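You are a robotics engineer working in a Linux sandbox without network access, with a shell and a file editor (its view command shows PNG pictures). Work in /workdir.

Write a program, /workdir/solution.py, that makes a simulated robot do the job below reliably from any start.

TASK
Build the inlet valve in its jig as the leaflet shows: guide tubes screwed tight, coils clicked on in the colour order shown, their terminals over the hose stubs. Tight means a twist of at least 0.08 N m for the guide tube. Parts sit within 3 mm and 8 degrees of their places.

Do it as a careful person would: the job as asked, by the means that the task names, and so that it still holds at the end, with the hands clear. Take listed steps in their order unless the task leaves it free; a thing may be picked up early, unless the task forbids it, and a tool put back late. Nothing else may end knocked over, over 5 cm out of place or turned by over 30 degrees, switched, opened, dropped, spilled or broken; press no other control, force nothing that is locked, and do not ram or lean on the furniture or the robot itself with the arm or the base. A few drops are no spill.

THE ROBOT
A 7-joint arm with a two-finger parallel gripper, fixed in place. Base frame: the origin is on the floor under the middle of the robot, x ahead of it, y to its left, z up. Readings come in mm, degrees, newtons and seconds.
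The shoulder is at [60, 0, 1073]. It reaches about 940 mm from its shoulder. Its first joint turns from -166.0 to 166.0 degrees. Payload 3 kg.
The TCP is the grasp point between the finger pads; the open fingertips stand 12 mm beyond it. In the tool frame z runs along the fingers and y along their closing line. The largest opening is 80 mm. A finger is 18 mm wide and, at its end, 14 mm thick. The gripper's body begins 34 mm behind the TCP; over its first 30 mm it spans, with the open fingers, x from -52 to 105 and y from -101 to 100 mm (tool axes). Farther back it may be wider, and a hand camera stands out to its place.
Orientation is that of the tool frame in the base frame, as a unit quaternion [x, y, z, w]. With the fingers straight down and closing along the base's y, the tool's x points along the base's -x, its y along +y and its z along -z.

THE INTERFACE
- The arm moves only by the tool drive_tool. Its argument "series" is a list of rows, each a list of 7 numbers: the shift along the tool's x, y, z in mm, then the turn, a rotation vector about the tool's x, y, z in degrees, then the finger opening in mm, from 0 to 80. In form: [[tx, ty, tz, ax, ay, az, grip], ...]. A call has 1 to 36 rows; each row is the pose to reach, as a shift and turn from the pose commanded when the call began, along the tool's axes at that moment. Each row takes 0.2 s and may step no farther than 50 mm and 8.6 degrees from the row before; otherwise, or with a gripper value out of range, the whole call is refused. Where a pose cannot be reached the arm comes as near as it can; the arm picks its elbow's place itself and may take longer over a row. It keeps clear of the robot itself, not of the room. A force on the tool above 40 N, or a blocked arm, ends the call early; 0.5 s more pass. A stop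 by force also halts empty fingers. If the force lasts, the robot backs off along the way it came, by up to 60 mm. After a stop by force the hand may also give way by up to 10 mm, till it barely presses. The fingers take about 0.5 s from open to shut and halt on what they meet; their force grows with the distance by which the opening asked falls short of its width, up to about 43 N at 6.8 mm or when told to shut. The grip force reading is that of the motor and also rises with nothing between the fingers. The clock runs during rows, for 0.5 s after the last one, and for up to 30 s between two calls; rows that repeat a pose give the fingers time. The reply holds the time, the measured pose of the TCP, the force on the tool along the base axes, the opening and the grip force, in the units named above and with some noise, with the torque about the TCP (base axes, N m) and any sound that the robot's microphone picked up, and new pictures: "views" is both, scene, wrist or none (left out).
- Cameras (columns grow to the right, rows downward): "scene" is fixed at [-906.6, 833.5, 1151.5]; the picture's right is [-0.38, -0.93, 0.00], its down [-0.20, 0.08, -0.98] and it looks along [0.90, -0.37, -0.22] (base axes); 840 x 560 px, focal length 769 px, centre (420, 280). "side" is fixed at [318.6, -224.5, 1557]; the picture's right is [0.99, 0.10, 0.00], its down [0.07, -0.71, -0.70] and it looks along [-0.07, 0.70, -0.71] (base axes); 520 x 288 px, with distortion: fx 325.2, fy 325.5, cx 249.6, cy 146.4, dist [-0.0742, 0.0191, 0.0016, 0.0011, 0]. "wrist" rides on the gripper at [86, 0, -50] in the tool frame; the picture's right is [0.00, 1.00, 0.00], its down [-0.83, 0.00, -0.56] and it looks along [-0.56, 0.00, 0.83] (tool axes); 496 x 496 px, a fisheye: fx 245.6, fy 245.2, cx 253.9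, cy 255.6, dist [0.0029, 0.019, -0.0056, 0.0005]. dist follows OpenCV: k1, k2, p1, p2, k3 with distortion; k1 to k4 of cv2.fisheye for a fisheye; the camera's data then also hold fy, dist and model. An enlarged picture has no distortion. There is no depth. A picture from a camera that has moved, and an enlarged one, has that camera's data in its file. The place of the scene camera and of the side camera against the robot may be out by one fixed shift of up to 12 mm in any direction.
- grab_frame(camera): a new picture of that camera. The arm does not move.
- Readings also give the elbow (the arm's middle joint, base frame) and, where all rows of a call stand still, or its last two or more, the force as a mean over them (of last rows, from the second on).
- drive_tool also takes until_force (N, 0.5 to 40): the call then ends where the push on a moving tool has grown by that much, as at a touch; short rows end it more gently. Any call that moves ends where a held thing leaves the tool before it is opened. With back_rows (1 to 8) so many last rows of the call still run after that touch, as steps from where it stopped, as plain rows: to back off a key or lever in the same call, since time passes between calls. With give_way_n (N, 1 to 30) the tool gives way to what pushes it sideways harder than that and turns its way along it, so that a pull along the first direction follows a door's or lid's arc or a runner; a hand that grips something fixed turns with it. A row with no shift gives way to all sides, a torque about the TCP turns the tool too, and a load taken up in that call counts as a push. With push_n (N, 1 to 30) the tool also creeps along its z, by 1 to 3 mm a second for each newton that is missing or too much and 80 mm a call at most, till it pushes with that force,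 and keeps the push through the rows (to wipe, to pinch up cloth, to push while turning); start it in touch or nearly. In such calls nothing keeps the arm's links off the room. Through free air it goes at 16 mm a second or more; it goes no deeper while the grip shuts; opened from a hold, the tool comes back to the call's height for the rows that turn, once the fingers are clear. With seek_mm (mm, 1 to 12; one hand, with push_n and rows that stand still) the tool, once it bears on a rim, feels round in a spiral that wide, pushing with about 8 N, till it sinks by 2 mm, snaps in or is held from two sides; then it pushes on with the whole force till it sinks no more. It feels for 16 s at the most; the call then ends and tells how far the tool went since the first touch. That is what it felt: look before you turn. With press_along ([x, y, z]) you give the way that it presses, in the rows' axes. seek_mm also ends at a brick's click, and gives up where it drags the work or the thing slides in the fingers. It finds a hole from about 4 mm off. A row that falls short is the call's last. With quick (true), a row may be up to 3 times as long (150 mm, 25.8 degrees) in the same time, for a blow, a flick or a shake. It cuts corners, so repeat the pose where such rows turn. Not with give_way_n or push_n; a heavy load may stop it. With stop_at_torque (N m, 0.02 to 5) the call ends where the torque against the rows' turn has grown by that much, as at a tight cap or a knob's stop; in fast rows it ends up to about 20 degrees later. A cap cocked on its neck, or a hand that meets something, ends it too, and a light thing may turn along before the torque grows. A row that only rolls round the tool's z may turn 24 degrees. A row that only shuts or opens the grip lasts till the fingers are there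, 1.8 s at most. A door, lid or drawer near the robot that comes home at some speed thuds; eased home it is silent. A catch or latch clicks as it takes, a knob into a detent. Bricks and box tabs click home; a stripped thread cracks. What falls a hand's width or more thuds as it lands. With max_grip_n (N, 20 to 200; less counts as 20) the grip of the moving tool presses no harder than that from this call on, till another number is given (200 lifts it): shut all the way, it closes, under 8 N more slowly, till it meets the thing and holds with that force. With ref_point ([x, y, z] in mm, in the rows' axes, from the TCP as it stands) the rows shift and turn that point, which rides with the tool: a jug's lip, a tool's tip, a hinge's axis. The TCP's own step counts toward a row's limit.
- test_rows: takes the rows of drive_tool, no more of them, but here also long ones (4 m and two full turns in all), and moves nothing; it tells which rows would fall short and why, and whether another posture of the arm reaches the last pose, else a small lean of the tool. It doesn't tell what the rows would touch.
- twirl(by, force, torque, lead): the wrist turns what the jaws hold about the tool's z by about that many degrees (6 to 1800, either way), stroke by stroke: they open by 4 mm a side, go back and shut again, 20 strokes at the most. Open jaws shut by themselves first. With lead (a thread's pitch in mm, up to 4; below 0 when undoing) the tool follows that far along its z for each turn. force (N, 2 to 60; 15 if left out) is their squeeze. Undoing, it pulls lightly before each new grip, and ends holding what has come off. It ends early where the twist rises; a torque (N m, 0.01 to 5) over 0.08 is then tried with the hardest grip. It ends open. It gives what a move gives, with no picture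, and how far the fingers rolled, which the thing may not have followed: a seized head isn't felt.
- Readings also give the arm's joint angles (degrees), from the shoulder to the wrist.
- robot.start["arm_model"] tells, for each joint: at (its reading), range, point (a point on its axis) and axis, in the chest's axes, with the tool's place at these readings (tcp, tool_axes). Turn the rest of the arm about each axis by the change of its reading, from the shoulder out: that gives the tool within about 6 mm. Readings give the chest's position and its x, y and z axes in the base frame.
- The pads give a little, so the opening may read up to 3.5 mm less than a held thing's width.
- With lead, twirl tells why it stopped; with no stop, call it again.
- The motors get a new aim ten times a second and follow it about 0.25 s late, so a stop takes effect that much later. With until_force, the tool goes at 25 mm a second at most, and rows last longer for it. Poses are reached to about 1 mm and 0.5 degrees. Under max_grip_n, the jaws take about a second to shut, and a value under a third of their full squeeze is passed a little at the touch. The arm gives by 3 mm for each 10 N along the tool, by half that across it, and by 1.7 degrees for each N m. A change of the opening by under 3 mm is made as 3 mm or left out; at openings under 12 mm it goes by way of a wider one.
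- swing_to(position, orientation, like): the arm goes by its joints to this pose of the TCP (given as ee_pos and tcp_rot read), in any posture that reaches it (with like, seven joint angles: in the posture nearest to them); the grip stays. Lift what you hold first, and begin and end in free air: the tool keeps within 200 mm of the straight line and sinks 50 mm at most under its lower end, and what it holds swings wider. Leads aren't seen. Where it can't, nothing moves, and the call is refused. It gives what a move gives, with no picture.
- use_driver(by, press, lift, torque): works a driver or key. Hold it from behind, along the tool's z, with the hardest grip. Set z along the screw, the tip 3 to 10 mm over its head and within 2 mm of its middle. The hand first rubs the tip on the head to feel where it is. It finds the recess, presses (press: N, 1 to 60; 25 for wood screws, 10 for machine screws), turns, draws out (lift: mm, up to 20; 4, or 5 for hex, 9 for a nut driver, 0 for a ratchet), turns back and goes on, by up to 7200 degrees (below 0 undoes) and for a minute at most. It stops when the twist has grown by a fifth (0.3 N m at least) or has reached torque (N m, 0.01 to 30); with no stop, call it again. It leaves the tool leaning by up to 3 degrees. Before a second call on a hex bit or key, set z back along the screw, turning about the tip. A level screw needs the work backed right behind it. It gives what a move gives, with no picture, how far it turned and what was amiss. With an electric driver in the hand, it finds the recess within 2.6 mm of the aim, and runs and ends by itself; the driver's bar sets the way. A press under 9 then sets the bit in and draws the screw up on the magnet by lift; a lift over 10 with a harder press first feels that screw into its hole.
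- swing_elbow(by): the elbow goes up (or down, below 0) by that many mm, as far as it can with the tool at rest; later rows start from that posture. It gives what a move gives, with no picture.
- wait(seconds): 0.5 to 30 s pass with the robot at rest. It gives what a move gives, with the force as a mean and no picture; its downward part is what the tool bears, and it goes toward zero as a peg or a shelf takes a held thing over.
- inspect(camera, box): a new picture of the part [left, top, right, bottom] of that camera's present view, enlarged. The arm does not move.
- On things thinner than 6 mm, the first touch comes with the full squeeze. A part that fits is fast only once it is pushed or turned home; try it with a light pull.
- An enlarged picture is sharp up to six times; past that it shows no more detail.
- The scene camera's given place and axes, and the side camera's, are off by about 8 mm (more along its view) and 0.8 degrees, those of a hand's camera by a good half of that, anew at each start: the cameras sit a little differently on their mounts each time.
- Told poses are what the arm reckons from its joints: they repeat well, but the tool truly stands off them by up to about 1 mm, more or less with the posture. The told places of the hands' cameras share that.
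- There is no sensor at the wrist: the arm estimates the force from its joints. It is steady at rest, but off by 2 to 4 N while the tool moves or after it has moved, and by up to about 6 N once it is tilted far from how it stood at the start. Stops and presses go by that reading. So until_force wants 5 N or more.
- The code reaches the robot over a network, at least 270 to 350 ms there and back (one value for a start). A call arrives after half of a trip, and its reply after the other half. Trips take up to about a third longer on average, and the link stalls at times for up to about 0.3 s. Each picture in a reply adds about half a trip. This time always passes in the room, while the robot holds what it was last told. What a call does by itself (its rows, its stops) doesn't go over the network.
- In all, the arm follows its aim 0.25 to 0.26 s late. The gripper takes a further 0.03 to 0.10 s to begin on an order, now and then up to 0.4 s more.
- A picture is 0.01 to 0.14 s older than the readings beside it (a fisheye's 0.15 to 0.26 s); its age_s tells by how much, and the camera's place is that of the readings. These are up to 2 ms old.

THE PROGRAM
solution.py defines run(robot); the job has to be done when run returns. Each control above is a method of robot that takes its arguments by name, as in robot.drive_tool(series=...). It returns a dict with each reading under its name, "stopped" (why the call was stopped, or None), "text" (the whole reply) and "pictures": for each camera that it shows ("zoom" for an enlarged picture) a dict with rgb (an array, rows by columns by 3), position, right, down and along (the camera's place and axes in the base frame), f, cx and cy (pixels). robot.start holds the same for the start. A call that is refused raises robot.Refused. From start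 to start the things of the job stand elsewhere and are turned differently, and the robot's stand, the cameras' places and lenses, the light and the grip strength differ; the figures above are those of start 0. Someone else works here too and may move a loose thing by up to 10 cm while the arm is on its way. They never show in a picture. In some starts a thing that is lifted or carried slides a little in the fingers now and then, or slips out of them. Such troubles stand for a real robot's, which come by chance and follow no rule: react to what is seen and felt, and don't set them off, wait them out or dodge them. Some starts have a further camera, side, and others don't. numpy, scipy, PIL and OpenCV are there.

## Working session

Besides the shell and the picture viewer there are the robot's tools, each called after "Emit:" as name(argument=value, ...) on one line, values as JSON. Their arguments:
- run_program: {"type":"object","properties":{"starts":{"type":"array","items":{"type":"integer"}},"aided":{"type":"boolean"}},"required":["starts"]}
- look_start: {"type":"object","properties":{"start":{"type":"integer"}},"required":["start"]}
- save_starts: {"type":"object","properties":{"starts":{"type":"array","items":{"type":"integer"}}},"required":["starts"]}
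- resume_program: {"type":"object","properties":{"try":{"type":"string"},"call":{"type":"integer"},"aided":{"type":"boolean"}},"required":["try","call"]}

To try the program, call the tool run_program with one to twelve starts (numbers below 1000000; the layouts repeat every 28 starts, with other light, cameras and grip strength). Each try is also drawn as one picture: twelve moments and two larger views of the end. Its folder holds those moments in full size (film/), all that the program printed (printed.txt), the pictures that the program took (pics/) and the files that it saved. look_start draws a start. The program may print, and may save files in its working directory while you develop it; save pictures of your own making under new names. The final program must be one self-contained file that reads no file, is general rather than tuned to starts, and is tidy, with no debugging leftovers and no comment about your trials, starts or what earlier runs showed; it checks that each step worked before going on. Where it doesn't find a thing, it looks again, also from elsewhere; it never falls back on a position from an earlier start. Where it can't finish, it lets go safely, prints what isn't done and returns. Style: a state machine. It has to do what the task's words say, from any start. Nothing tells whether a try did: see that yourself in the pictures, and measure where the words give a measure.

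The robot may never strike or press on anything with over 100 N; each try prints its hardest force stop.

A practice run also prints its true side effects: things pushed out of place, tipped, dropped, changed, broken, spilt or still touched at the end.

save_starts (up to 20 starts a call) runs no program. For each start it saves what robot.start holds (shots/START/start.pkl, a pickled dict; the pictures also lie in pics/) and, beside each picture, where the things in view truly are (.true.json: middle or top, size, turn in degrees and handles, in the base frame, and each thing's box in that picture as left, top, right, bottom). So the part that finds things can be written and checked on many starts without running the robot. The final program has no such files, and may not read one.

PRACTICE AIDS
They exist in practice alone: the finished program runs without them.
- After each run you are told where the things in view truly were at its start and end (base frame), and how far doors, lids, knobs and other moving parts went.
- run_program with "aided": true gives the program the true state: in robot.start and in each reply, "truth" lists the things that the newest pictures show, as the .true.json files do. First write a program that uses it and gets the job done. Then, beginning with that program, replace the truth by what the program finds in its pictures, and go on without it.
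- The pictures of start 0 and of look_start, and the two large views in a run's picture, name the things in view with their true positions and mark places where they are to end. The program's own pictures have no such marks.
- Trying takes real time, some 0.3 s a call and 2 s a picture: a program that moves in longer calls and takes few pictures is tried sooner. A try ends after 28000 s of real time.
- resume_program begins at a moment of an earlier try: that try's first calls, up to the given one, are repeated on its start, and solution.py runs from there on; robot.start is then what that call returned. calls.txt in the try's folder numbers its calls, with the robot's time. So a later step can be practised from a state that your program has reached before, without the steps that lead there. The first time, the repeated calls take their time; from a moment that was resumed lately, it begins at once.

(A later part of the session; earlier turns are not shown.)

```bash
cd /workdir && cat src/j_plan.py src/k_sight.py
```

```text
# ---------------------------------------------------------------------------------------------------------------------
# Planning
# ---------------------------------------------------------------------------------------------------------------------

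APPROACH, LIFT = 45.0, 50.0
FAR = 3000.0
FLOORS = [box((-FAR, FAR), (-FAR, FAR), (-200, -BOARD_THICKNESS)), box((-350, 350), (-130, 130), (-100, 0))]
RACK, JIG = box((-306, -154), (-13.5, 13.5), (-9, 8)), box((-113.5, 113.5), (-33.5, 33.5), (-9, 8))
BODY_SOLIDS = [drum(15, 0, INLET_RIM, INLET_X), box((-75, 75), (-10, 10), (0, 23)),
               *(drum(16, 0, SEAT_RIM, x) for x in SEAT_XS),
               *(box((x - 6.5, x + 6.5), (-42.5, 0), (0, 19)) for x in SEAT_XS)]
LEAFLET_SOLID = box((-218, 218), (-4, 310), (-170, 1.5))
BACK_OF_TABLE = box((-FAR, FAR), (370, FAR), (-20, 180))


@dataclass
class Station:
    """A tool pose with the posture that reaches it and the finger opening to have there."""
    tool: np.ndarray
    posture: np.ndarray
    opening: float = OPEN


@dataclass
class Move:
    """A way to take a part up: the part's pose, the grasp, the width between the pads and the tilt to let it go in."""
    frame: np.ndarray
    station: Station
    width: float
    release: np.ndarray = None


class Room:
    """What is known of the workplace."""

    def __init__(self, board):
        self.board = self.body = board
        self.leaflet = None
        self.parts = []

    def move_body(self, body):
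        """Takes a new measurement of the valve body, which its parts follow, and the board too if it is far off."""
        for part in self.parts:
            if part.fitted:
                part.frame = body @ inverse(self.body) @ part.frame
        self.body = body
        if gap(body, self.board)[0] > 4:
            self.board = body

    def loose(self, kind, colour):
        return [part for part in self.parts if part.kind is kind and part.colour == colour and not part.fitted]

    def occupied(self, point):
        return min(thing.distance(point) for thing in self.things()) < 2

    def floors(self):
        return [solid.placed(self.board) for solid in FLOORS]

    def solids(self, without=None):
        return self.floors() + self.things(without)

    def things(self, without=None):
        """All that stands on the board and the table; till the leaflet is found, wherever it might."""
        solids = [solid.placed(self.board) for solid in (RACK, JIG, BACK_OF_TABLE)]
        solids += [solid.placed(self.body) for solid in BODY_SOLIDS]
        solids += [solid for part in self.parts if part is not without for solid in part.solids]
        if self.leaflet is None:
            return solids + [box((-400, 300), (260, 500), (0, 260)).placed(self.board),
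                             box((-400, 300), (170, 500), (0, 130)).placed(self.board)]
        return solids + [LEAFLET_SOLID.placed(self.leaflet)]

    def footing(self, kind, frame, without=None):
        """By how much a part at a pose would float above everything or sink into the board or the table."""
        points = carry(frame, kind.shape.corners)
        below, beside = (min(solid.distance(points).min() for solid in solids)
                         for solids in (self.floors(), self.things(without)))
        return max(-below, min(below, beside))

    def floor(self, point):
        """The height of the board or the table under a point."""
        on_board = (np.abs(carry(inverse(self.board), point)[..., :2]) < BOARD_HALF).all(-1)
        return self.board[2, 3] - BOARD_THICKNESS * ~on_board


def backed(tools, distance):
    return tools @ shift(z=-distance)


def raised(tools, height):
    return shift(z=height) @ tools


def lowest(tools, spheres):
    """The height of the lowest of some spheres that ride with each tool pose."""
    return (tools[:, 2, :3] @ spheres[:, :3].T - spheres[:, 3]).min(1) + tools[:, 2, 3]


def tightness(margin):
    return np.where(margin < 0, np.inf, 2.0 * np.exp(-np.maximum(margin, 0) / 3))


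class Planner:
    """Chooses grips, places and ways that keep the hand and the arm clear."""

    def __init__(self, hand, room):
        self.hand, self.room, self.kinematics = hand, room, hand.kinematics
        self.shunned, self.taken_spots = [], []
        self.load = np.zeros((0, 4))

    def margins(self, tools, openings, without=None):
        """By how much the fingers and the hand are clear at each pose."""
        solids = self.room.solids(without)
        margins = (tool_clearance(solids, tools, HAND_POINTS) - HAND_MARGIN) / 3
        openings = np.broadcast_to(openings, len(tools))
        for opening in np.unique(openings):
            same = (openings == opening) & (margins >= 0)
            if same.any():
                fingers = tool_clearance(solids, tools[same], finger_points(opening)) - FINGER_MARGIN
                margins[same] = np.minimum(margins[same], fingers)
        return margins

    def reach(self, tools, near=None):
        """The best posture for each pose and its cost, infinite if there is none."""
        postures, costs = self.kinematics.solutions(tools)
        clear = arm_clearance(self.kinematics, self.room.solids(), postures.reshape(-1, 7)).reshape(costs.shape)
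        travel = np.abs(postures - (self.hand.posture if near is None else near)).max(2)
        folded = np.maximum(postures[..., 3] - 135, 0) / 15 * (0.3 + np.abs(np.sin(np.radians(postures[..., 4]))))
        costs = np.where(clear > ARM_MARGIN, 0.4 * costs + travel / 250 + np.exp(-clear / 20) + folded, np.inf)
        for posture in self.shunned:
            costs[(np.abs(postures - posture) < [12, 20, 30, 8, 30, 25, 40]).all(2)] = np.inf
        rows, best = np.arange(len(tools)), costs.argmin(1)
        return postures[rows, best], costs[rows, best]

    def workable(self, tools, widths, without, near=None):
        """Cost, posture and finger opening for working at each pose, coming and going by straight moves."""
        costs, openings = np.full(len(tools), np.inf), np.zeros(len(tools))
        for k, spare in enumerate(SPARE_OPENINGS):
            margins = self.margins(tools, widths + spare, without)
            for way in (backed(tools, APPROACH / 3), backed(tools, APPROACH * 2 / 3), backed(tools, APPROACH),
                        raised(tools, LIFT / 2), raised(tools, LIFT)):
                free = margins >= 0
                margins[free] = np.minimum(margins[free], self.margins(way[free], widths[free] + spare, without) + 1)
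            cost = tightness(margins) + 0.8 * k
            openings, costs = np.where(cost < costs, widths + spare, openings), np.minimum(cost, costs)
        postures, free = np.zeros((len(tools), 7)), np.isfinite(costs)
        if free.any():
            postures[free], effort = self.reach(tools[free], near)
            for way in (backed(tools[free], APPROACH), raised(tools[free], LIFT)):
                there, arrived = self.kinematics.converge(way, postures[free], 8, relax=False)
                effort = np.where(arrived, effort + 0.2 * self.kinematics.strain(there)[0], np.inf)
            costs[free] += effort
        return costs, postures, openings

    def cheapest(self, tools, widths, costs, without, wanted, near=None, batch=120, batches=25):
        """Works through poses by rising cost till enough are workable; gives their indices, costs and stations."""
        found = []
        order = np.argsort(costs)[:np.isfinite(costs).sum()]
        for start in range(0, min(len(order), batch * batches), batch):
            index = order[start:start + batch]
            extra, postures, openings = self.workable(tools[index], widths[index], without, near)
            found += [(k, costs[k] + cost, Station(tools[k], posture, opening))
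                      for k, cost, posture, opening in zip(index, extra, postures, openings) if np.isfinite(cost)]
            if sum(cost < costs[index[-1]] + 2.5 for _, cost, _ in found) >= wanted:
                break
        return sorted(found, key=lambda entry: entry[1])

    def top_grasp(self, part):
        """The move that takes a standing part straight from above, or None."""
        grips, frame = part.kind.top_grips, part.kind.twins(part.frame)[0]
        found = self.cheapest(frame @ grips.tools, grips.widths, grips.costs, part, 1)
        return Move(frame, found[0][2], grips.widths[0]) if found else None

    def free_spots(self, part):
        """Places on the board with room for a part, and their costs."""
        spots = carry(self.room.board, grid(np.arange(-320, 321, 40), [-108, -80, 70, 104], [0]))
        others = self.room.things(part) + [drum(30, -50, 50).placed(shift(*spot)) for spot in self.taken_spots[-3:]]
        room = np.min([solid.distance(spots + Z * rise) for solid in others for rise in (4, 30)], axis=0)
        out = np.linalg.norm((spots - self.kinematics.shoulder)[:, :2], axis=1)
        costs = (np.exp((35 - room) / 15) + np.linalg.norm(spots - part.middle, axis=1) / 500
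                 + np.linalg.norm(spots - self.room.board[:3, 3], axis=1) / 700)
        keep = (room > 30) & (out > 350) & (out < 720)
        return spots[keep], costs[keep]

    def put_downs(self, part, held, width, release, near=None):
        """Costs and stations at which a part, held at the given pose in the tool's frame, is on the board."""
        spots, spot_costs = self.free_spots(part)
        centred = shift(*-carry(release, part.kind.shape.middle)[:2]) @ release @ inverse(held)
        tools = np.array([shift(*spot) @ spin(yaw) @ centred for spot in spots for yaw in range(0, 360, 20)])
        tools = tools.reshape(-1, 4, 4)
        outward = unit((tools[:, :3, 3] - self.kinematics.shoulder) * [1, 1, 0])
        lean, lie = (np.einsum("ij,ij->i", frames[:, :3, 2], outward) for frames in (tools, tools @ held))
        costs = np.repeat(spot_costs, 18) + 0.5 * (1 - lean) + 0.7 * (1 + lie)
        costs[self.margins_on_floors(tools) < 0] = np.inf
        found = self.cheapest(tools, np.full(len(tools), width), costs, part, 8, near, batches=6)
        return [(cost, station) for _, cost, station in found]

    def margins_on_floors(self, tools):
        return tool_clearance(self.room.floors(), tools, HAND_CORNERS) - HAND_MARGIN

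    def restaging(self, part, frame, grips, release):
        """The cheapest move by which a part can be taken up and let go on the board at a given tilt, or None."""
        pads = with_radius(grid([-PAD_HALF, PAD_HALF], [-20, 20], [FINGER_TIP]))
        for tilt, floor in ((frame, self.room.floor(frame[:3, 3]) - BOARD_THICKNESS), (release, 0)):
            tools = tilt @ grips.tools
            grips = grips[(tools[:, 2, 2] < -0.2) & (np.abs(tools[:, 2, 1]) < 0.5) & (lowest(tools, pads) > floor)]
        grips = grips[tool_clearance(self.room.floors(), frame @ grips.tools, pads) > FINGER_MARGIN]
        picks, puts = frame @ grips.tools, release @ grips.tools
        above = lowest(puts, HAND_CORNERS) - HAND_MARGIN
        costs = (grips.costs + tightness(lowest(puts, pads) - FINGER_MARGIN) + 3 * np.abs(puts[:, 2, 1])
                 + tightness((above + BOARD_THICKNESS) / 6) + tightness(self.margins_on_floors(picks) / 3)
                 + 1.5 * ((1 + picks[:, 2, 2]) ** 2 + (1 + puts[:, 2, 2]) ** 2))
        plans, tried = [], []
        for k, cost, station in self.cheapest(picks, grips.widths, costs, part, 12):
            if len(plans) >= 3 or len(tried) >= 12:
                break
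            if all(gap(station.tool, other)[1] > 5 or gap(station.tool, other)[0] > 6 for other in tried):
                tried.append(station.tool)
                found = self.put_downs(part, inverse(grips.tools[k]), grips.widths[k], release, station.posture)
                if found:
                    plans.append((cost + found[0][0], Move(frame, station, grips.widths[k], release)))
        return min(plans, key=lambda plan: plan[0])[1] if plans else None

    def progress(self, part):
        """A move that takes a standing part to the valve or brings another nearer to standing, or None."""
        kind = part.kind
        twins = kind.twins(part.frame)
        flips = kind.flips(twins[0])
        if not flips:
            return self.top_grasp(part)
        moves = (self.restaging(part, frame, kind.grips, kind.release(rest, frame, slack))
                 for fewer, rest in kind.rests if fewer < flips for slack in sorted({0, kind.slack}) for frame in twins)
        return next(filter(None, moves), None)

    def clearing(self, part):
        """A move that takes a part as it lies to a free place, or None."""
        kind = part.kind
        frame = kind.twins(part.frame)[0]
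        tilt = kind.resting(frame[:3, :3])
        return self.restaging(part, frame, kind.grips, tilt) or self.restaging(part, frame, kind.loose_grips, tilt)

    def promising(self, part, held, stations):
        """The first of some put-down stations from which the work with the part can go on, else the very first."""
        tried = []
        for station in stations:
            if len(tried) < 8 and all(max(gap(station.tool, other)) > 45 for other in tried):
                tried.append(station.tool)
                landed = part.kind.toppled(station.tool @ held, self.room.board[2, 3])
                if self.progress(Part(part.kind, landed)):
                    return station
        return stations[0]

    def viewpoints(self, point, distance, without=None):
        """Tool poses from which the hand camera has a free sight of a point, with postures, costs and directions."""
        out = heading(point - self.kinematics.shoulder)
        choices = grid([distance, 1.3 * distance], np.arange(-180, 180, 30), [8, 22, 36, 50])
        tools = np.array([self.hand.aimed(point, far, out + yaw, pitch) for far, yaw, pitch in choices])
        sights = unit((tools @ self.hand.camera)[:, :3, 3] - point)
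        lines = point + sights[:, None] * np.arange(20, distance, 10)[:, None]
        free_sight = clearance(self.room.things(without), lines, np.zeros(lines.shape[1]))
        postures, costs = self.reach(tools)
        costs += 0.6 * (choices[:, 0] > distance) + np.clip(20 - free_sight, 0, None) / 8 + (choices[:, 2] / 70) ** 2
        costs[self.margins(tools, self.hand.grip) < 5] = np.inf
        return tools, postures, costs, sights

    def swing_is_clear(self, start, end):
        postures = np.linspace(start, end, int(np.abs(end - start).max() / 2.5) + 3)
        tools = self.kinematics.forward(postures)[2]
        solids, spheres = self.room.solids(), np.concatenate([hand_points(self.hand.opening), self.load])
        margins = np.minimum(tool_clearance(solids, tools, spheres), arm_clearance(self.kinematics, solids, postures))
        way = tools[:, :3, 3]
        from_ends = np.linalg.norm(way[:, None] - way[[0, -1]], axis=2)
        needed = np.minimum((margins[[0, -1]] - 2 + 0.15 * from_ends).min(1), 25)
        stray = np.linalg.norm(np.cross(way - way[0], unit(way[-1] - way[0])), axis=1).max()
        return (margins >= needed).all() and stray < 150 and way[:, 2].min() > way[[0, -1], 2].min() - 35

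    def routes(self, goal):
        """Clear ways to a station as lists of stations, the most direct first."""
        here = Station(self.hand.tool, self.hand.posture)

        def near(station, tool):
            postures, arrived = self.kinematics.converge(tool[None], station.posture[None])
            return Station(tool, postures[0]) if arrived[0] else None

        def between(height):
            posture = (here.posture + goal.posture) / 2
            tool = self.kinematics.forward(posture)[2][0]
            tool = pose(aligning(tool[:3, 2], -Z) @ tool[:3, :3], (here.tool[:3, 3] + goal.tool[:3, 3]) / 2)
            tool[2, 3] = self.room.board[2, 3] + height
            return near(Station(tool, posture), tool)

        def over(station, height):
            inward = unit((self.kinematics.shoulder - station.tool[:3, 3]) * [1, 1, 0])
            return near(station, moved(station.tool, (Z + 0.3 * inward) * height))

        def candidates():
            yield [goal]
            for height in (60, 130):
                up, down = over(here, height), over(goal, height)
                middle = between(100 + height)
                yield from ([up, goal], [down, goal], [middle, goal], [up, down, goal], [up, middle, down, goal])

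        for route in candidates():
            if all(route) and all(self.swing_is_clear(a.posture, b.posture) for a, b in zip([here] + route, route)):
                yield route

    def travel(self, tool, posture):
        """Takes the hand and its load to a pose."""
        goal = Station(tool, self.kinematics.converge(tool[None], posture[None], 12, relax=False)[0][0])
        for _ in range(2):
            for route in self.routes(goal):
                before = self.hand.reply
                if all(self.hand.swing(station.tool, station.posture) and not self.hand.stopped for station in route):
                    return
                if self.hand.reply is not before:
                    break
            else:
                break
        self.shunned.append(goal.posture)
        raise NoWay("the arm finds no clear way")


# ---------------------------------------------------------------------------------------------------------------------
# Recognising parts
# ---------------------------------------------------------------------------------------------------------------------

CUBE_TURNS = [shift(z=15.5) @ pose(rotation) @ shift(z=-15.5) for rotation in Rotation.create_group("O").as_matrix()]
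PATCH = 60.0


def resting_poses(kind, room, point, span, step):
    """Rotations and middles of the ways in which the part can rest near a point, or lean on the board's rim."""
    floors = np.unique(room.floor(point + grid([-span, 0, span], [-span, 0, span], [0])))
    ways = [(floor, rest) for floor in floors for _, rest in kind.rests]
    ways += [(floor, kind.resting(turn(Y * tilt))) for floor in floors[:-1] for tilt in kind.leans]
    rotations, middles = [], []
    for floor, rest in ways:
        plain = not kind.period and abs(rest[2, 2]) > 0.99
        for yaw in [0] if plain else range(0, 360, step):
            rotations.append(turn(Z * yaw) @ rest[:3, :3])
            middles.append([*point[:2], floor + carry(rest, kind.shape.middle)[2]])
    return np.array(rotations), np.array(middles)


class Recogniser:
    """Finds the pose of one part in pictures of it."""

    def __init__(self, part, views, room):
        self.part, self.kind, self.shape, self.views, self.room = part, part.kind, part.kind.shape, views, room

    def plausibility(self, frame):
        """1, or less where the part would float or sink."""
        return 1 / (1 + (max(self.room.footing(self.kind, frame, self.part) - 2, 0) / 4) ** 2)

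    def merit(self, frame, slack=0.3):
        return max(evidence(self.shape, frame, self.views, slack), 1) * self.plausibility(frame)

    def best_fit(self, frames, reaches=(2.2, 1.2, 0.7)):
        return max((fit(self.shape, frame, self.views, reaches) for frame in frames), key=self.merit)

    def best_scanned(self, rotations, middles, offsets, tolerance, count):
        scores = scan(self.shape, rotations, middles, offsets, self.views, tolerance)
        return best_poses(self.shape, rotations, middles, offsets, scores, count)

    def resting(self, point, span):
        steps = np.arange(-span, span + 0.1, 1.5)
        return self.best_scanned(*resting_poses(self.kind, self.room, point, span + 10, 10), grid(steps, steps, [0]),
                                 1.0, 4)

    def leaning(self, point):
        rotations, steps = self.kind.orientations, np.arange(-7.5, 7.6, 2.5)
        return self.best_scanned(rotations, np.tile(point, (len(rotations), 1)), grid(steps, steps, steps), 1.5, 5)

    def polished(self, frame):
        """The best of the poses close to a fitted one."""
        tilts, steps = np.arange(-12, 13, 3), np.arange(-5, 5.1)
        rotations, offsets = frame[:3, :3] @ turn(grid(tilts, tilts, [0])), grid(steps, steps, steps)
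        middle = carry(frame, self.shape.middle)
        scores = scan(self.shape, rotations, np.tile(middle, (len(rotations), 1)), offsets, self.views, 0.7)
        nearby = [pose(rotations[k], middle + offsets[scores[k].argmax()] - rotations[k] @ self.shape.middle)
                  for k in np.argsort(-scores.max(1))[:4]]
        return self.best_fit([frame] + nearby, (1.2, 0.7, 0.5))

    def settled(self, frame):
        """A pose that is nearly one of the part's rests, made exactly so."""
        frame = self.kind.twins(frame)[0]
        _, rest, off = self.kind.nearest_rest(frame)
        middle = carry(frame, self.shape.middle)
        if off > 6 or abs(middle[2] - self.room.floor(middle) - carry(rest, self.shape.middle)[2]) > 2.5:
            return frame
        level = nudged(frame, np.r_[0, 0, 0, rotvec(aligning(frame[:3, :3] @ rest[2, :3], Z))], middle)
        level = fit(self.shape, level, self.views, (0.8, 0.5), LEVEL)
        if self.merit(level) < 0.85 * self.merit(frame):
            return frame
        return moved(level, Z * (self.room.floor(middle) + rest[2, 3] - level[2, 3]))

    def locate(self, span):
        """The part's pose within span mm of where it is thought to be, and its support."""
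        frame = self.best_fit(self.resting(self.part.middle, span) + [self.part.frame])
        score = support(self.shape, frame, self.views)
        if score < 0.6 or self.kind.flips(self.kind.twins(frame)[0]) % 1:
            centre = carry(frame, self.shape.middle) if score > 0.4 else self.part.middle
            frame = self.best_fit([frame] + self.leaning(centre))
        if self.kind is COILS:
            turns = sorted((frame @ about for about in CUBE_TURNS), key=lambda turned: -self.merit(turned, 0.6))
            frame = self.best_fit([frame] + turns[:4])
        frame = self.settled(self.polished(frame))
        return frame, support(self.shape, frame, self.views)


def refit(kind, frame, views, freedom):
    """A part's pose fitted anew from close by; a round part keeps its turn about its axis."""
    fitted = fit(kind.shape, frame, views, (2, 1.2, 0.7, 0.5), freedom)
    return fitted if kind.period else pose(aligning(frame[:3, 2], fitted[:3, 2]) @ frame[:3, :3], fitted[:3, 3])


def colour_of(part, views):
    """The colour that shows most on a part."""
    shape = part.kind.shape
    points = carry(part.frame, shape.middle + 0.8 * (shape.points[::5] - shape.middle))[None]
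    return max(views[0].tints, key=lambda colour: sum(sample(view.tints[colour], view.project(points)).mean()
                                                      for view in views))


def clearest_views(views, spot, count):
    """The views that show a whole patch best."""
    points = spot + grid([-PATCH / 2, 0, PATCH / 2], [-PATCH / 2, 0, PATCH / 2], [3, 22])
    rated = [(3 * view.blocked(points).mean() - view.scale(spot) + angle(view.eye - spot, Z) / 100, view)
             for view in views if view.inside(view.project(points)).mean() > 0.9]
    return [view for _, view in sorted(rated, key=lambda entry: entry[0])[:count]]


class Search:
    """Suggests where parts are, from pictures of square patches of the workplace."""

    CELL, RIM = 2.5, 3
    RING = np.abs(np.linalg.norm(grid(range(-RIM, RIM + 1), range(-RIM, RIM + 1)), axis=1) - RIM).reshape(7, 7) < 0.6

    def __init__(self, views, room, spots):
        self.room = room
        self.patches = [(spot, clear) for spot in spots if len(clear := clearest_views(views, spot, 4)) > 1]
        steps = np.arange(-PATCH / 2 - (self.RIM - 0.5) * self.CELL, PATCH / 2 + self.RIM * self.CELL, self.CELL)
        self.side = len(steps)
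        self.offsets = grid(steps, steps, [0]) @ room.board[:3, :3].T

    def vacant(self, spot, margin):
        """The cells of a patch, without its rim, that lie clear of everything known."""
        places = spot + self.offsets
        places[:, 2] = self.room.floor(places) + 7
        free = np.min([thing.distance(places) for thing in self.room.things()], 0) > margin
        return free & np.pad(np.ones((self.side - 2 * self.RIM,) * 2, bool), self.RIM).ravel()

    def by_colour(self, colour):
        """The places at which the pictures agree on a colour, each with its pictures, the likeliest first."""
        found = []
        for spot, views in self.patches:
            places, vacant = spot + self.offsets, self.vacant(spot, 3)
            places[:, 2] = self.room.floor(places)
            share = 0
            for height in (10, 20, 30):
                pixels = [view.project(places + Z * height).reshape(self.side, -1, 2) for view in views]
                agreed = np.mean([sample(view.tints[colour], at) for view, at in zip(views, pixels)], 0) ** 3
                share = share + cv2.GaussianBlur(agreed, (0, 0), 8 / self.CELL).ravel() * vacant
            found.append((share.max(), places[share.argmax()], views))
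        return [entry[1:] for entry in sorted(found, key=lambda entry: -entry[0]) if entry[0] > 0.03]

    def by_outline(self, kind):
        """Poses at which the part's outline fits the pictures clearly better than beside them, the likeliest first."""
        found = []
        for spot, views in self.patches:
            rotations, middles = resting_poses(kind, self.room, spot, 0.8 * PATCH, 12)
            scores = scan(kind.shape, rotations, middles, self.offsets, views, 1.6).reshape(-1, self.side, self.side)
            scores -= (0.4 * ndimage.maximum_filter(scores, footprint=self.RING[None])
                       + 0.3 * ndimage.correlate(scores, self.RING[None] / self.RING.sum()))
            scores = scores.reshape(len(rotations), -1) * self.vacant(spot, 4)
            for _ in range(3):
                r, o = np.unravel_index(scores.argmax(), scores.shape)
                frame = pose(rotations[r], middles[r] + self.offsets[o] - rotations[r] @ kind.shape.middle)
                found.append((scores[r, o], frame, views))
                scores[:, np.linalg.norm(self.offsets - self.offsets[o], axis=1) < 10] = 0
        rated = []
        for score, frame, views in sorted(found, key=lambda entry: -entry[0])[:24]:
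            recogniser = Recogniser(Part(kind, frame), views, self.room)
            frame = recogniser.best_fit([frame], (3, 2, 1.2))
            rated.append((score + 0.5 * support(kind.shape, frame, views) * recogniser.plausibility(frame), frame))
        return [frame for _, frame in sorted(rated, key=lambda entry: -entry[0])]

    def suggestions(self, kind, colour):
        """Poses that a part may have, the likeliest first."""
        if not colour:
            yield from self.by_outline(kind)
            return
        for place, views in self.by_colour(colour):
            recogniser = Recogniser(Part(kind, shift(*place)), views, self.room)
            yield recogniser.best_fit(recogniser.resting(place, 24))
```

```bash
cd /workdir && cat src/l_eyes.py src/m_finder.py exp/dbg.py tools/lg.py tmp/sub.py tmp/c1.py
```

```text
# ---------------------------------------------------------------------------------------------------------------------
# Looking about
# ---------------------------------------------------------------------------------------------------------------------

CALIBRATION_SIGHTS = ((0, 55, 260), (0, 34, 200), (0, 2, 220), (-80, 34, 210), (80, 34, 210), (170, 30, 220))
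ROLLS = (70, -70, 40, -40)


class Eyes:
    """Takes the hand camera to places and looks."""

    def __init__(self, hand, room, planner):
        self.hand, self.room, self.planner = hand, room, planner

    def look(self, point, radius, without=None):
        """A picture of a place, knowing what may hide things in it."""
        view = self.hand.look(point, radius)
        view.blockers += [(part.kind.shape, part.frame) for part in self.room.parts
                          if part is not without and view.inside(view.project(part.middle), -150)]
        view.blockers += [(BODY, self.room.body), (SLAB, self.room.board), (LEAFLET, self.room.leaflet)]
        return view

    def look_twice(self, point, radius, without=None):
        """Pictures of a place with the hand rolled about its axis, if there is room for that, and as it stands."""
        hand, start, views = self.hand, self.hand.aim, []
        low, high, now = hand.kinematics.low[6], hand.kinematics.high[6], hand.posture[6]
        for roll in sorted(ROLLS, key=lambda roll: abs(now + roll - (low + high) / 2) - 3 * abs(roll)):
            way = np.array([start @ spin(roll * share) for share in np.linspace(0.1, 1, 10)])
            if low + 15 < now + roll < high - 15 and self.planner.margins(way, hand.grip).min() > 2:
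                hand.glide(way[-1])
                views.append(self.look(point, radius, without))
                hand.glide(start)
                break
        return views + [self.look(point, radius, without)]

    def go_to_sight(self, point, distance, yaw, pitch):
        """Points the camera at a place from about the given side; tells whether it got there."""
        out = heading(self.room.board[:3, 1])
        changes = grid([0, 20, -20, 40, -40], [0, 10, -10])
        tools = np.array([self.hand.aimed(point, distance, out + yaw + a, pitch + b) for a, b in changes])
        postures, costs = self.planner.reach(tools)
        costs += np.abs(changes).sum(1) / 10 + tightness(self.planner.margins(tools, OPEN) - 8)
        for k in np.argsort(costs)[:min(3, np.isfinite(costs).sum())]:
            with suppress(NoWay):
                self.planner.travel(tools[k], postures[k])
                return True
        return False

    def views(self, point, radius, distance, count, without=None, shun=(), side=np.zeros(3)):
        """Pictures of a place from directions well apart, away from those of the shunned views and toward a side."""
        tools, postures, costs, sights = self.planner.viewpoints(point, distance, without)
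        views = []
        while len(views) < count:
            total = costs + np.abs(postures - self.hand.posture).max(1) / 200 - 5 * sights @ side
            for others, apart, weight in ((views, 38, 0.25), (shun, 30, 0.1)):
                for view in others:
                    between = np.degrees(np.arccos(np.clip(sights @ unit(view.eye - point), -1, 1)))
                    total += weight * np.maximum(apart - between, 0)
            k = total.argmin()
            if np.isinf(total[k]):
                break
            costs[k] = np.inf
            with suppress(NoWay):
                self.planner.travel(tools[k], postures[k])
                views.append(self.look(point, radius, without))
        return views

    def find_body(self, yaw, pitch):
        """Finds the board's edges and the valve body from above; tells whether the body showed."""
        room = self.room
        if not self.go_to_sight(room.board[:3, 3], 400, yaw, pitch):
            return False
        board = settle_board(room.board, self.hand.look(room.board[:3, 3], 520))
        board, score = locate_body(board, [self.hand.look(carry(board, BODY.middle), 130)], 14)
        if score > 0.4:
            room.board = board
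            room.move_body(board)
        return score > 0.4

    def find_leaflet(self, yaw):
        """Finds the leaflet's pose; tells whether it showed."""
        board = self.room.board
        if not self.go_to_sight(carry(board, [0, 260, 130]), 430, yaw, 52):
            return False
        view = self.hand.look(carry(board, [0, 250, 110]), 420)
        leaflet = fit(LEAFLET, search_leaflet(board, [view]), [view], (14, 10, 6, 4, 2))
        seen = support(LEAFLET, leaflet, [view], 1.5) > 0.55
        if seen:
            self.room.leaflet = leaflet
        return seen

    def read_leaflet(self, yaw):
        """The coils' colours in the leaflet's order, or None."""
        panel = carry(self.room.leaflet, PANEL)
        if not self.go_to_sight(panel, 330, yaw, 50):
            return None
        return read_colours(self.room.leaflet, self.hand.look(panel, 70))

    def calibrate(self):
        """Finds how the hand camera sits, from sights of the valve body; tells whether they agree."""
        hand, room = self.hand, self.room
        views, frames = [], []
        for yaw, pitch, distance in CALIBRATION_SIGHTS:
            if self.go_to_sight(carry(room.body, BODY.middle), distance, yaw, pitch):
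                view = hand.look(carry(room.body, BODY.middle), 115)
                frame, score = locate_body(room.body, [view], 24 if yaw else 14)
                if score > 0.4:
                    views.append(view)
                    frames.append(frame)
        if len(views) < 4:
            return False
        rows = np.concatenate([np.c_[np.eye(3), -view.frame[:3, :3]] for view in views])
        solution = np.linalg.lstsq(rows, np.concatenate([frame[:3, 3] for frame in frames]), rcond=None)[0]
        correction = hand.correction @ shift(*solution[3:])
        for view in views:
            view.frame = view.told @ correction
        body = pose(frames[1][:3, :3], solution[:3])
        body, hand.correction = calibrate(BODY, body, views, correction, (3, 2, 1.2, 0.8, 0.5))
        room.board = room.body = body
        return min(support(BODY, body, [view]) for view in views) > 0.35


SPOTS = grid(np.arange(-540, 541, PATCH), np.arange(-160, 321, PATCH), [0])
WIDE_TILES = grid(np.arange(-344, 345, 172), [-92, 102], [0])
CLOSE_TILES = grid(np.arange(-480, 481, 120), [-130, -10, 110, 230], [0])


class Finder:
    """Finds parts on the board and the table."""

    def __init__(self, eyes, room):
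        self.eyes, self.room = eyes, room
        self.hint = None

    def locate(self, part, span):
        """Looks at a part from close by and takes its pose; tells whether it is there."""
        kind, radius = part.kind, part.kind.shape.radius + 25
        views = self.eyes.views(part.middle, radius, 190, 2, part)
        if not views:
            return False
        frame, score = Recogniser(part, views, self.room).locate(span)
        if score < 0.6 * kind.least_support:
            return False
        front = -frame[:3, 1] * (kind is COILS)
        unseen_front = kind is COILS and max(front @ unit(view.eye - part.middle) for view in views) < 0.1
        if unseen_front or score < kind.least_support + 0.1 or kind.flips(frame) % 1 or len(views) < 2:
            views += self.eyes.views(part.middle, radius, 190, 1, part, views, front)
            part.frame = frame if score > kind.least_support else part.frame
            frame, score = Recogniser(part, views, self.room).locate(span)
        if score < kind.least_support or part.colour and colour_of(Part(kind, frame), views) != part.colour:
            return False
        part.frame = frame
        return True

    def sweep(self, tiles, radius, distance, wanted, spare):
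        """Looks over some tiles for the wanted parts, following up a few false suggestions for each kind."""
        room, views = self.room, []
        for tile in tiles:
            views += self.eyes.views(carry(room.board, tile), radius, distance, 2 + (len(tiles) == 1))
        covered = np.linalg.norm(SPOTS[:, None] - tiles, axis=2).min(1) < radius
        search = Search(views, room, carry(room.board, SPOTS[covered]))
        for (kind, colour), count in wanted.items():
            rejected = []
            for frame in search.suggestions(kind, colour) if search.patches else ():
                part = Part(kind, frame, colour)
                if room.occupied(part.middle) or any(np.linalg.norm(part.middle - spot) < 8 for spot in rejected):
                    continue
                if self.locate(part, 12 if colour else 8) and not room.occupied(part.middle):
                    room.parts.append(part)
                    count -= 1
                else:
                    rejected.append(part.middle)
                if not count or len(rejected) > spare:
                    break
            if count and rejected and self.hint is None:
                self.hint = rejected[0]

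    def sweeps(self):
        """Sweeps of rising thoroughness, beginning where a missing part was last thought to be."""
        def hinted():
            return carry(inverse(self.room.board), self.hint) * [1, 1, 0]

        if self.hint is not None:
            yield hinted()[None], 150, 340, 2
        self.hint, hint = None, self.hint
        yield WIDE_TILES, 150, 340, 7
        if hint is None and self.hint is not None:
            yield hinted()[None], 150, 340, 2
        self.hint = next(point for point in (hint, self.hint, self.room.board[:3, 3]) if point is not None)
        tiles = CLOSE_TILES[[not self.room.occupied(point + 80 * Z) for point in carry(self.room.board, CLOSE_TILES)]]
        for group in np.array_split(tiles[np.argsort(np.linalg.norm(tiles - hinted(), axis=1))], 5):
            yield group, 105, 250, 3

    def find(self, needed):
        """Searches till the room knows as many loose parts as needed of each kind and colour; tells whether it does."""
        def missing():
            return +Counter({sort: count - len(self.room.loose(*sort)) for sort, count in needed.items()})

        for tiles, radius, distance, spare in self.sweeps():
            if not missing():
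                break
            self.sweep(tiles, radius, distance, missing(), spare)
        self.hint = None
        return not missing()




# ------------------------------------------------------------------ development logging
import pickle,time,traceback,sys
np.set_printoptions(precision=2,suppress=True,linewidth=170)
LOG=[]; CTX={'state':'','b':None}
def _t():
    b=CTX['b']; return f"[{b.hand.reply['t']:.0f}]" if b else ''
def _b(p): return carry(inverse(CTX['b'].room.board),p).round(1)
_look=Hand.look
def look(self,point,radius):
    v=_look(self,point,radius); b=CTX['b']
    names=[f.name for f in traceback.extract_stack()[:-1]]
    LOG.append(dict(tag=CTX['state']+':'+'/'.join(n for n in names[-5:] if n not in ('look','w','views','<genexpr>','run','state')),T=self.tool,rgb=cv2.imencode('.jpg',v.rgb,[1,97])[1],told=v.told,f=v.focal[0],c=v.centre,opening=self.opening,point=np.array(point),t=self.reply['t'],
        corr=self.correction,body=b.room.body,board=b.room.board,leaflet=b.room.leaflet,parts=[(p.kind.name,p.frame,p.fitted,p is b.part) for p in b.room.parts],held=(b.handler.part.kind.name,b.handler.held,b.handler.seen) if b.handler.part else None))
    return v
Hand.look=look
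def wrap_(cls,name,after):
    f=getattr(cls,name)
    def w(self,*a,**k):
        pre=after(self,None,a,k,True); r=f(self,*a,**k); after(self,(r,pre),a,k,False); return r
    setattr(cls,name,w)
def _read(self,reply,_f=Hand.read):
    r=_f(self,reply)
    if CTX['b'] and (reply['stopped'] or reply.get('heard')): print('     ',_t(),'stop:',reply['stopped'],'| heard',reply.get('heard'),'F',self.force,'at',_b(self.tool[:3,3]),'open',self.opening,{k:v for k,v in reply.items() if k in('fingers rolled','strokes')})
    return r
Hand.read=_read
def a_loc(s,r,a,k,pre):
    p=a[0]
    if pre: return p.middle
    print('   locate',p.colour or '',p.kind.name,_b(r[1]),'->',r[0],_b(p.middle) if r[0] else '','tilt',round(angle(p.frame[:3,2],Z)),'sup',CTX.pop('sups',None),f'#{len(LOG)}')
wrap_(Finder,'locate',a_loc)
wrap_(Recogniser,'locate',lambda s,r,a,k,pre: None if pre else CTX.setdefault('sups',[]).append(round(float(r[0][1]),2)))
wrap_(Finder,'sweep',lambda s,r,a,k,pre: print('  sweep',len(a[0]),a[0][0],[(kd.name,c,n) for (kd,c),n in a[3].items()]) if pre else None)
_refit=refit
def refit(kind,frame,views,freedom):
    F=_refit(kind,frame,views,freedom); print('   refit',len(views),F[:3,3]-frame[:3,3],round(gap(F,frame)[1],1),np.array([support(kind.shape,F,[v]) for v in views]),f'#{len(LOG)}'); return F
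def a_seen(s,r,a,k,pre):
    if pre: return
    G,sc=r[0]; m=s.part.kind.shape.middle; print('   in hand',carry(G,m)-carry(a[0],m),round(rotvec(G[:3,:3]@a[0][:3,:3].T)[1],1),'sup',round(sc,2),'open',s.hand.opening,f'#{len(LOG)}')
wrap_(Handler,'seen_in_hand',a_seen)
wrap_(Handler,'check_hold',lambda s,r,a,k,pre: None if pre or not r[0] else print('   SLID'))
def a_body(s,r,a,k,pre):
    if pre: return s.room.body
    d=inverse(r[1])@s.room.body; print('   body',d[:3,3],round(heading(d[:3,0]),2),round(support(BODY,s.room.body,a[0]),2),f'#{len(LOG)}')
wrap_(Handler,'measure_body',a_body)
def a_ins(s,r,a,k,pre):
    if pre: return
    d=inverse(s.room.body@a[0].frame)@s.hand.tool@s.held; print('   inserted',d[:3,3],'F',s.hand.force)
wrap_(Handler,'insert',a_ins)
def a_press(s,r,a,k,pre):
    if not pre: print('   pressed',a[0],(inverse(s.room.body)@s.hand.tool@s.held)[:3,3],r[0],s.hand.force)
wrap_(Handler,'press',a_press)
wrap_(Hand,'feel',lambda s,r,a,k,pre: print('   FEEL from',_b(s.tool[:3,3])) if pre else print('   FEEL to',_b(s.tool[:3,3]),s.reply['text'][-260:].replace('\n',' ')))
def a_mis(s,r,a,k,pre):
    if pre: return
    p=a[0].part; d=inverse(s.room.body@a[0].frame)@p.frame; print('   misfit',np.round(r[0],1),d[:3,3],rotvec(d[:3,:3]).round(1),len(a[1]),'sup',round(support(p.kind.shape,p.frame,a[1]),2))
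wrap_(Handler,'misfit',a_mis)
def a_tr(s,r,a,k,pre):
    if pre: return len(s.shunned)
wrap_(Hand,'swing',lambda s,r,a,k,pre: None if pre or r[0] else print('   swing refused'))
for _s in State:
    if _s is not State.DONE:
        def _mk(n):
            f=getattr(Builder,n.lower())
            def state(self):
                CTX['b']=self; CTX['state']=n; x=''
                if n in('RESTAGE','GRASP'):
                    mv=self.move; x=f"{self.part.kind.name} {_b(self.part.middle)} tilt {angle(mv.frame[:3,2],Z):.0f} lean {angle(mv.station.tool[:3,2],-Z):.0f} w {mv.width:.0f}"+(f" to tilt {angle(mv.release[:3,2],Z):.0f}" if mv.release is not None else '')
                if n not in('CHOOSE','RELEASE','VERIFY','INSERT','LOCATE'): print(_t(),n,x,f'(real {time.time()-T0:.0f})')
                return f(self)
            setattr(Builder,n.lower(),state)
        _mk(_s.name)
T0=time.time(); _run=run
def run(robot):
    try: _run(robot)
    finally:
        pickle.dump(LOG,open('log.pkl','wb'))
        print('END',_t(),'real',round(time.time()-T0),'cpu',round(time.process_time()),'pics',len(LOG))
import sys,glob,pickle
sys.path.insert(0,'/workdir/tools')
from dev import *
g=load(); globals().update(g)
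KN={k.name:k for k in (STRAINERS,DIAPHRAGMS,PLUNGERS,TUBES,COILS)}
def rundir(start): return sorted(glob.glob(f'/workdir/runs/*_start{start}'))[-1]
def getlog(start): return pickle.load(open(rundir(start)+'/log.pkl','rb'))
def room_of(e):
    room=Room(e['board']); room.body=e['body']; room.leaflet=e['leaflet']
    room.parts=[Part(KN[n],F,None,fitted) for n,F,fitted,cur in e['parts']]; room.current=next((p for p,q in zip(room.parts,e['parts']) if q[3]),None); return room
def view_of(e,without_current=True):
    v=mkview(e,e['corr']); room=room_of(e)
    v.blockers+=[(p.kind.shape,p.frame) for p in room.parts if not (without_current and p is room.current) and v.inside(v.project(p.middle),-150)]+[(BODY,e['body']),(SLAB,e['board'])]
    return v
def show(start,ns,cols=5,size=380,body=False,plain=False):
    L=getlog(start); ims=[]; lab=[]
    for n in ns:
        e=L[n-1]; v=view_of(e); room=room_of(e); items=[]
        if e['held']: items.append((KN[e['held'][0]].shape,e['T']@e['held'][1]))
        elif room.current: items.append((room.current.kind.shape,room.current.frame))
        if body: items.append((BODY,e['body']))
        ims.append(overlay(v,[] if plain else items,up=1,gam=0.6)); lab.append(f"{n} {e['tag'][:40]}")
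    montage(ims,cols,size,labels=lab)
if __name__=='__main__':
    a=sys.argv[1:]; fl={k:True for k in ('body','plain') if k in a}; a=[x for x in a if x not in fl]
    show(int(a[0]),[int(x) for x in a[1:]],**fl)
def sub(path, old, new):
    path='/workdir/src/'+path if not path.startswith('/') else path
    s=open(path).read(); assert s.count(old)==1,(path,old,s.count(old)); open(path,'w').write(s.replace(old,new))
def between(path, a, b, new):
    path='/workdir/src/'+path
    s=open(path).read(); i=s.index(a); j=s.index(b,i) if b else len(s); open(path,'w').write(s[:i]+new+s[j:])
import sys; sys.path.insert(0,'tools')
from lg import *
for st in map(int,sys.argv[1:]):
    L=getlog(st); print(st,'corr',L[-1]['corr'][:3,3],rotvec(L[-1]['corr'][:3,:3]))
    for n in range(len(L)-1):
        a,b=L[n],L[n+1]
        if a['tag'].startswith('VERIFY') and b['tag']==a['tag']:
            va,vb=view_of(a,False),view_of(b,False)
            Fa,Fb=[fit(BODY,a['body'],[v],(2,1.2,.7,.5,.5),LEVEL) for v in (va,vb)]
            P=carry(inverse(a['body']),a['point']); P[2]=30
            d=carry(Fa,P)-carry(Fb,P); A=(a['T'][:3,:3]-b['T'][:3,:3])[:2,:2]
            print(n+1,'delta tool',np.linalg.solve(A,d[:2]),'dz',round(d[2],2),'dyaw',round(heading(Fa[:3,0])-heading(Fb[:3,0]),2),'z',round(Fb[2,3]-a['board'][2,3],2),'roll',round(rotvec(b['T'][:3,:3].T@a['T'][:3,:3])[2]),'shift',(inverse(b['T'])@a['T'])[:3,3])
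```

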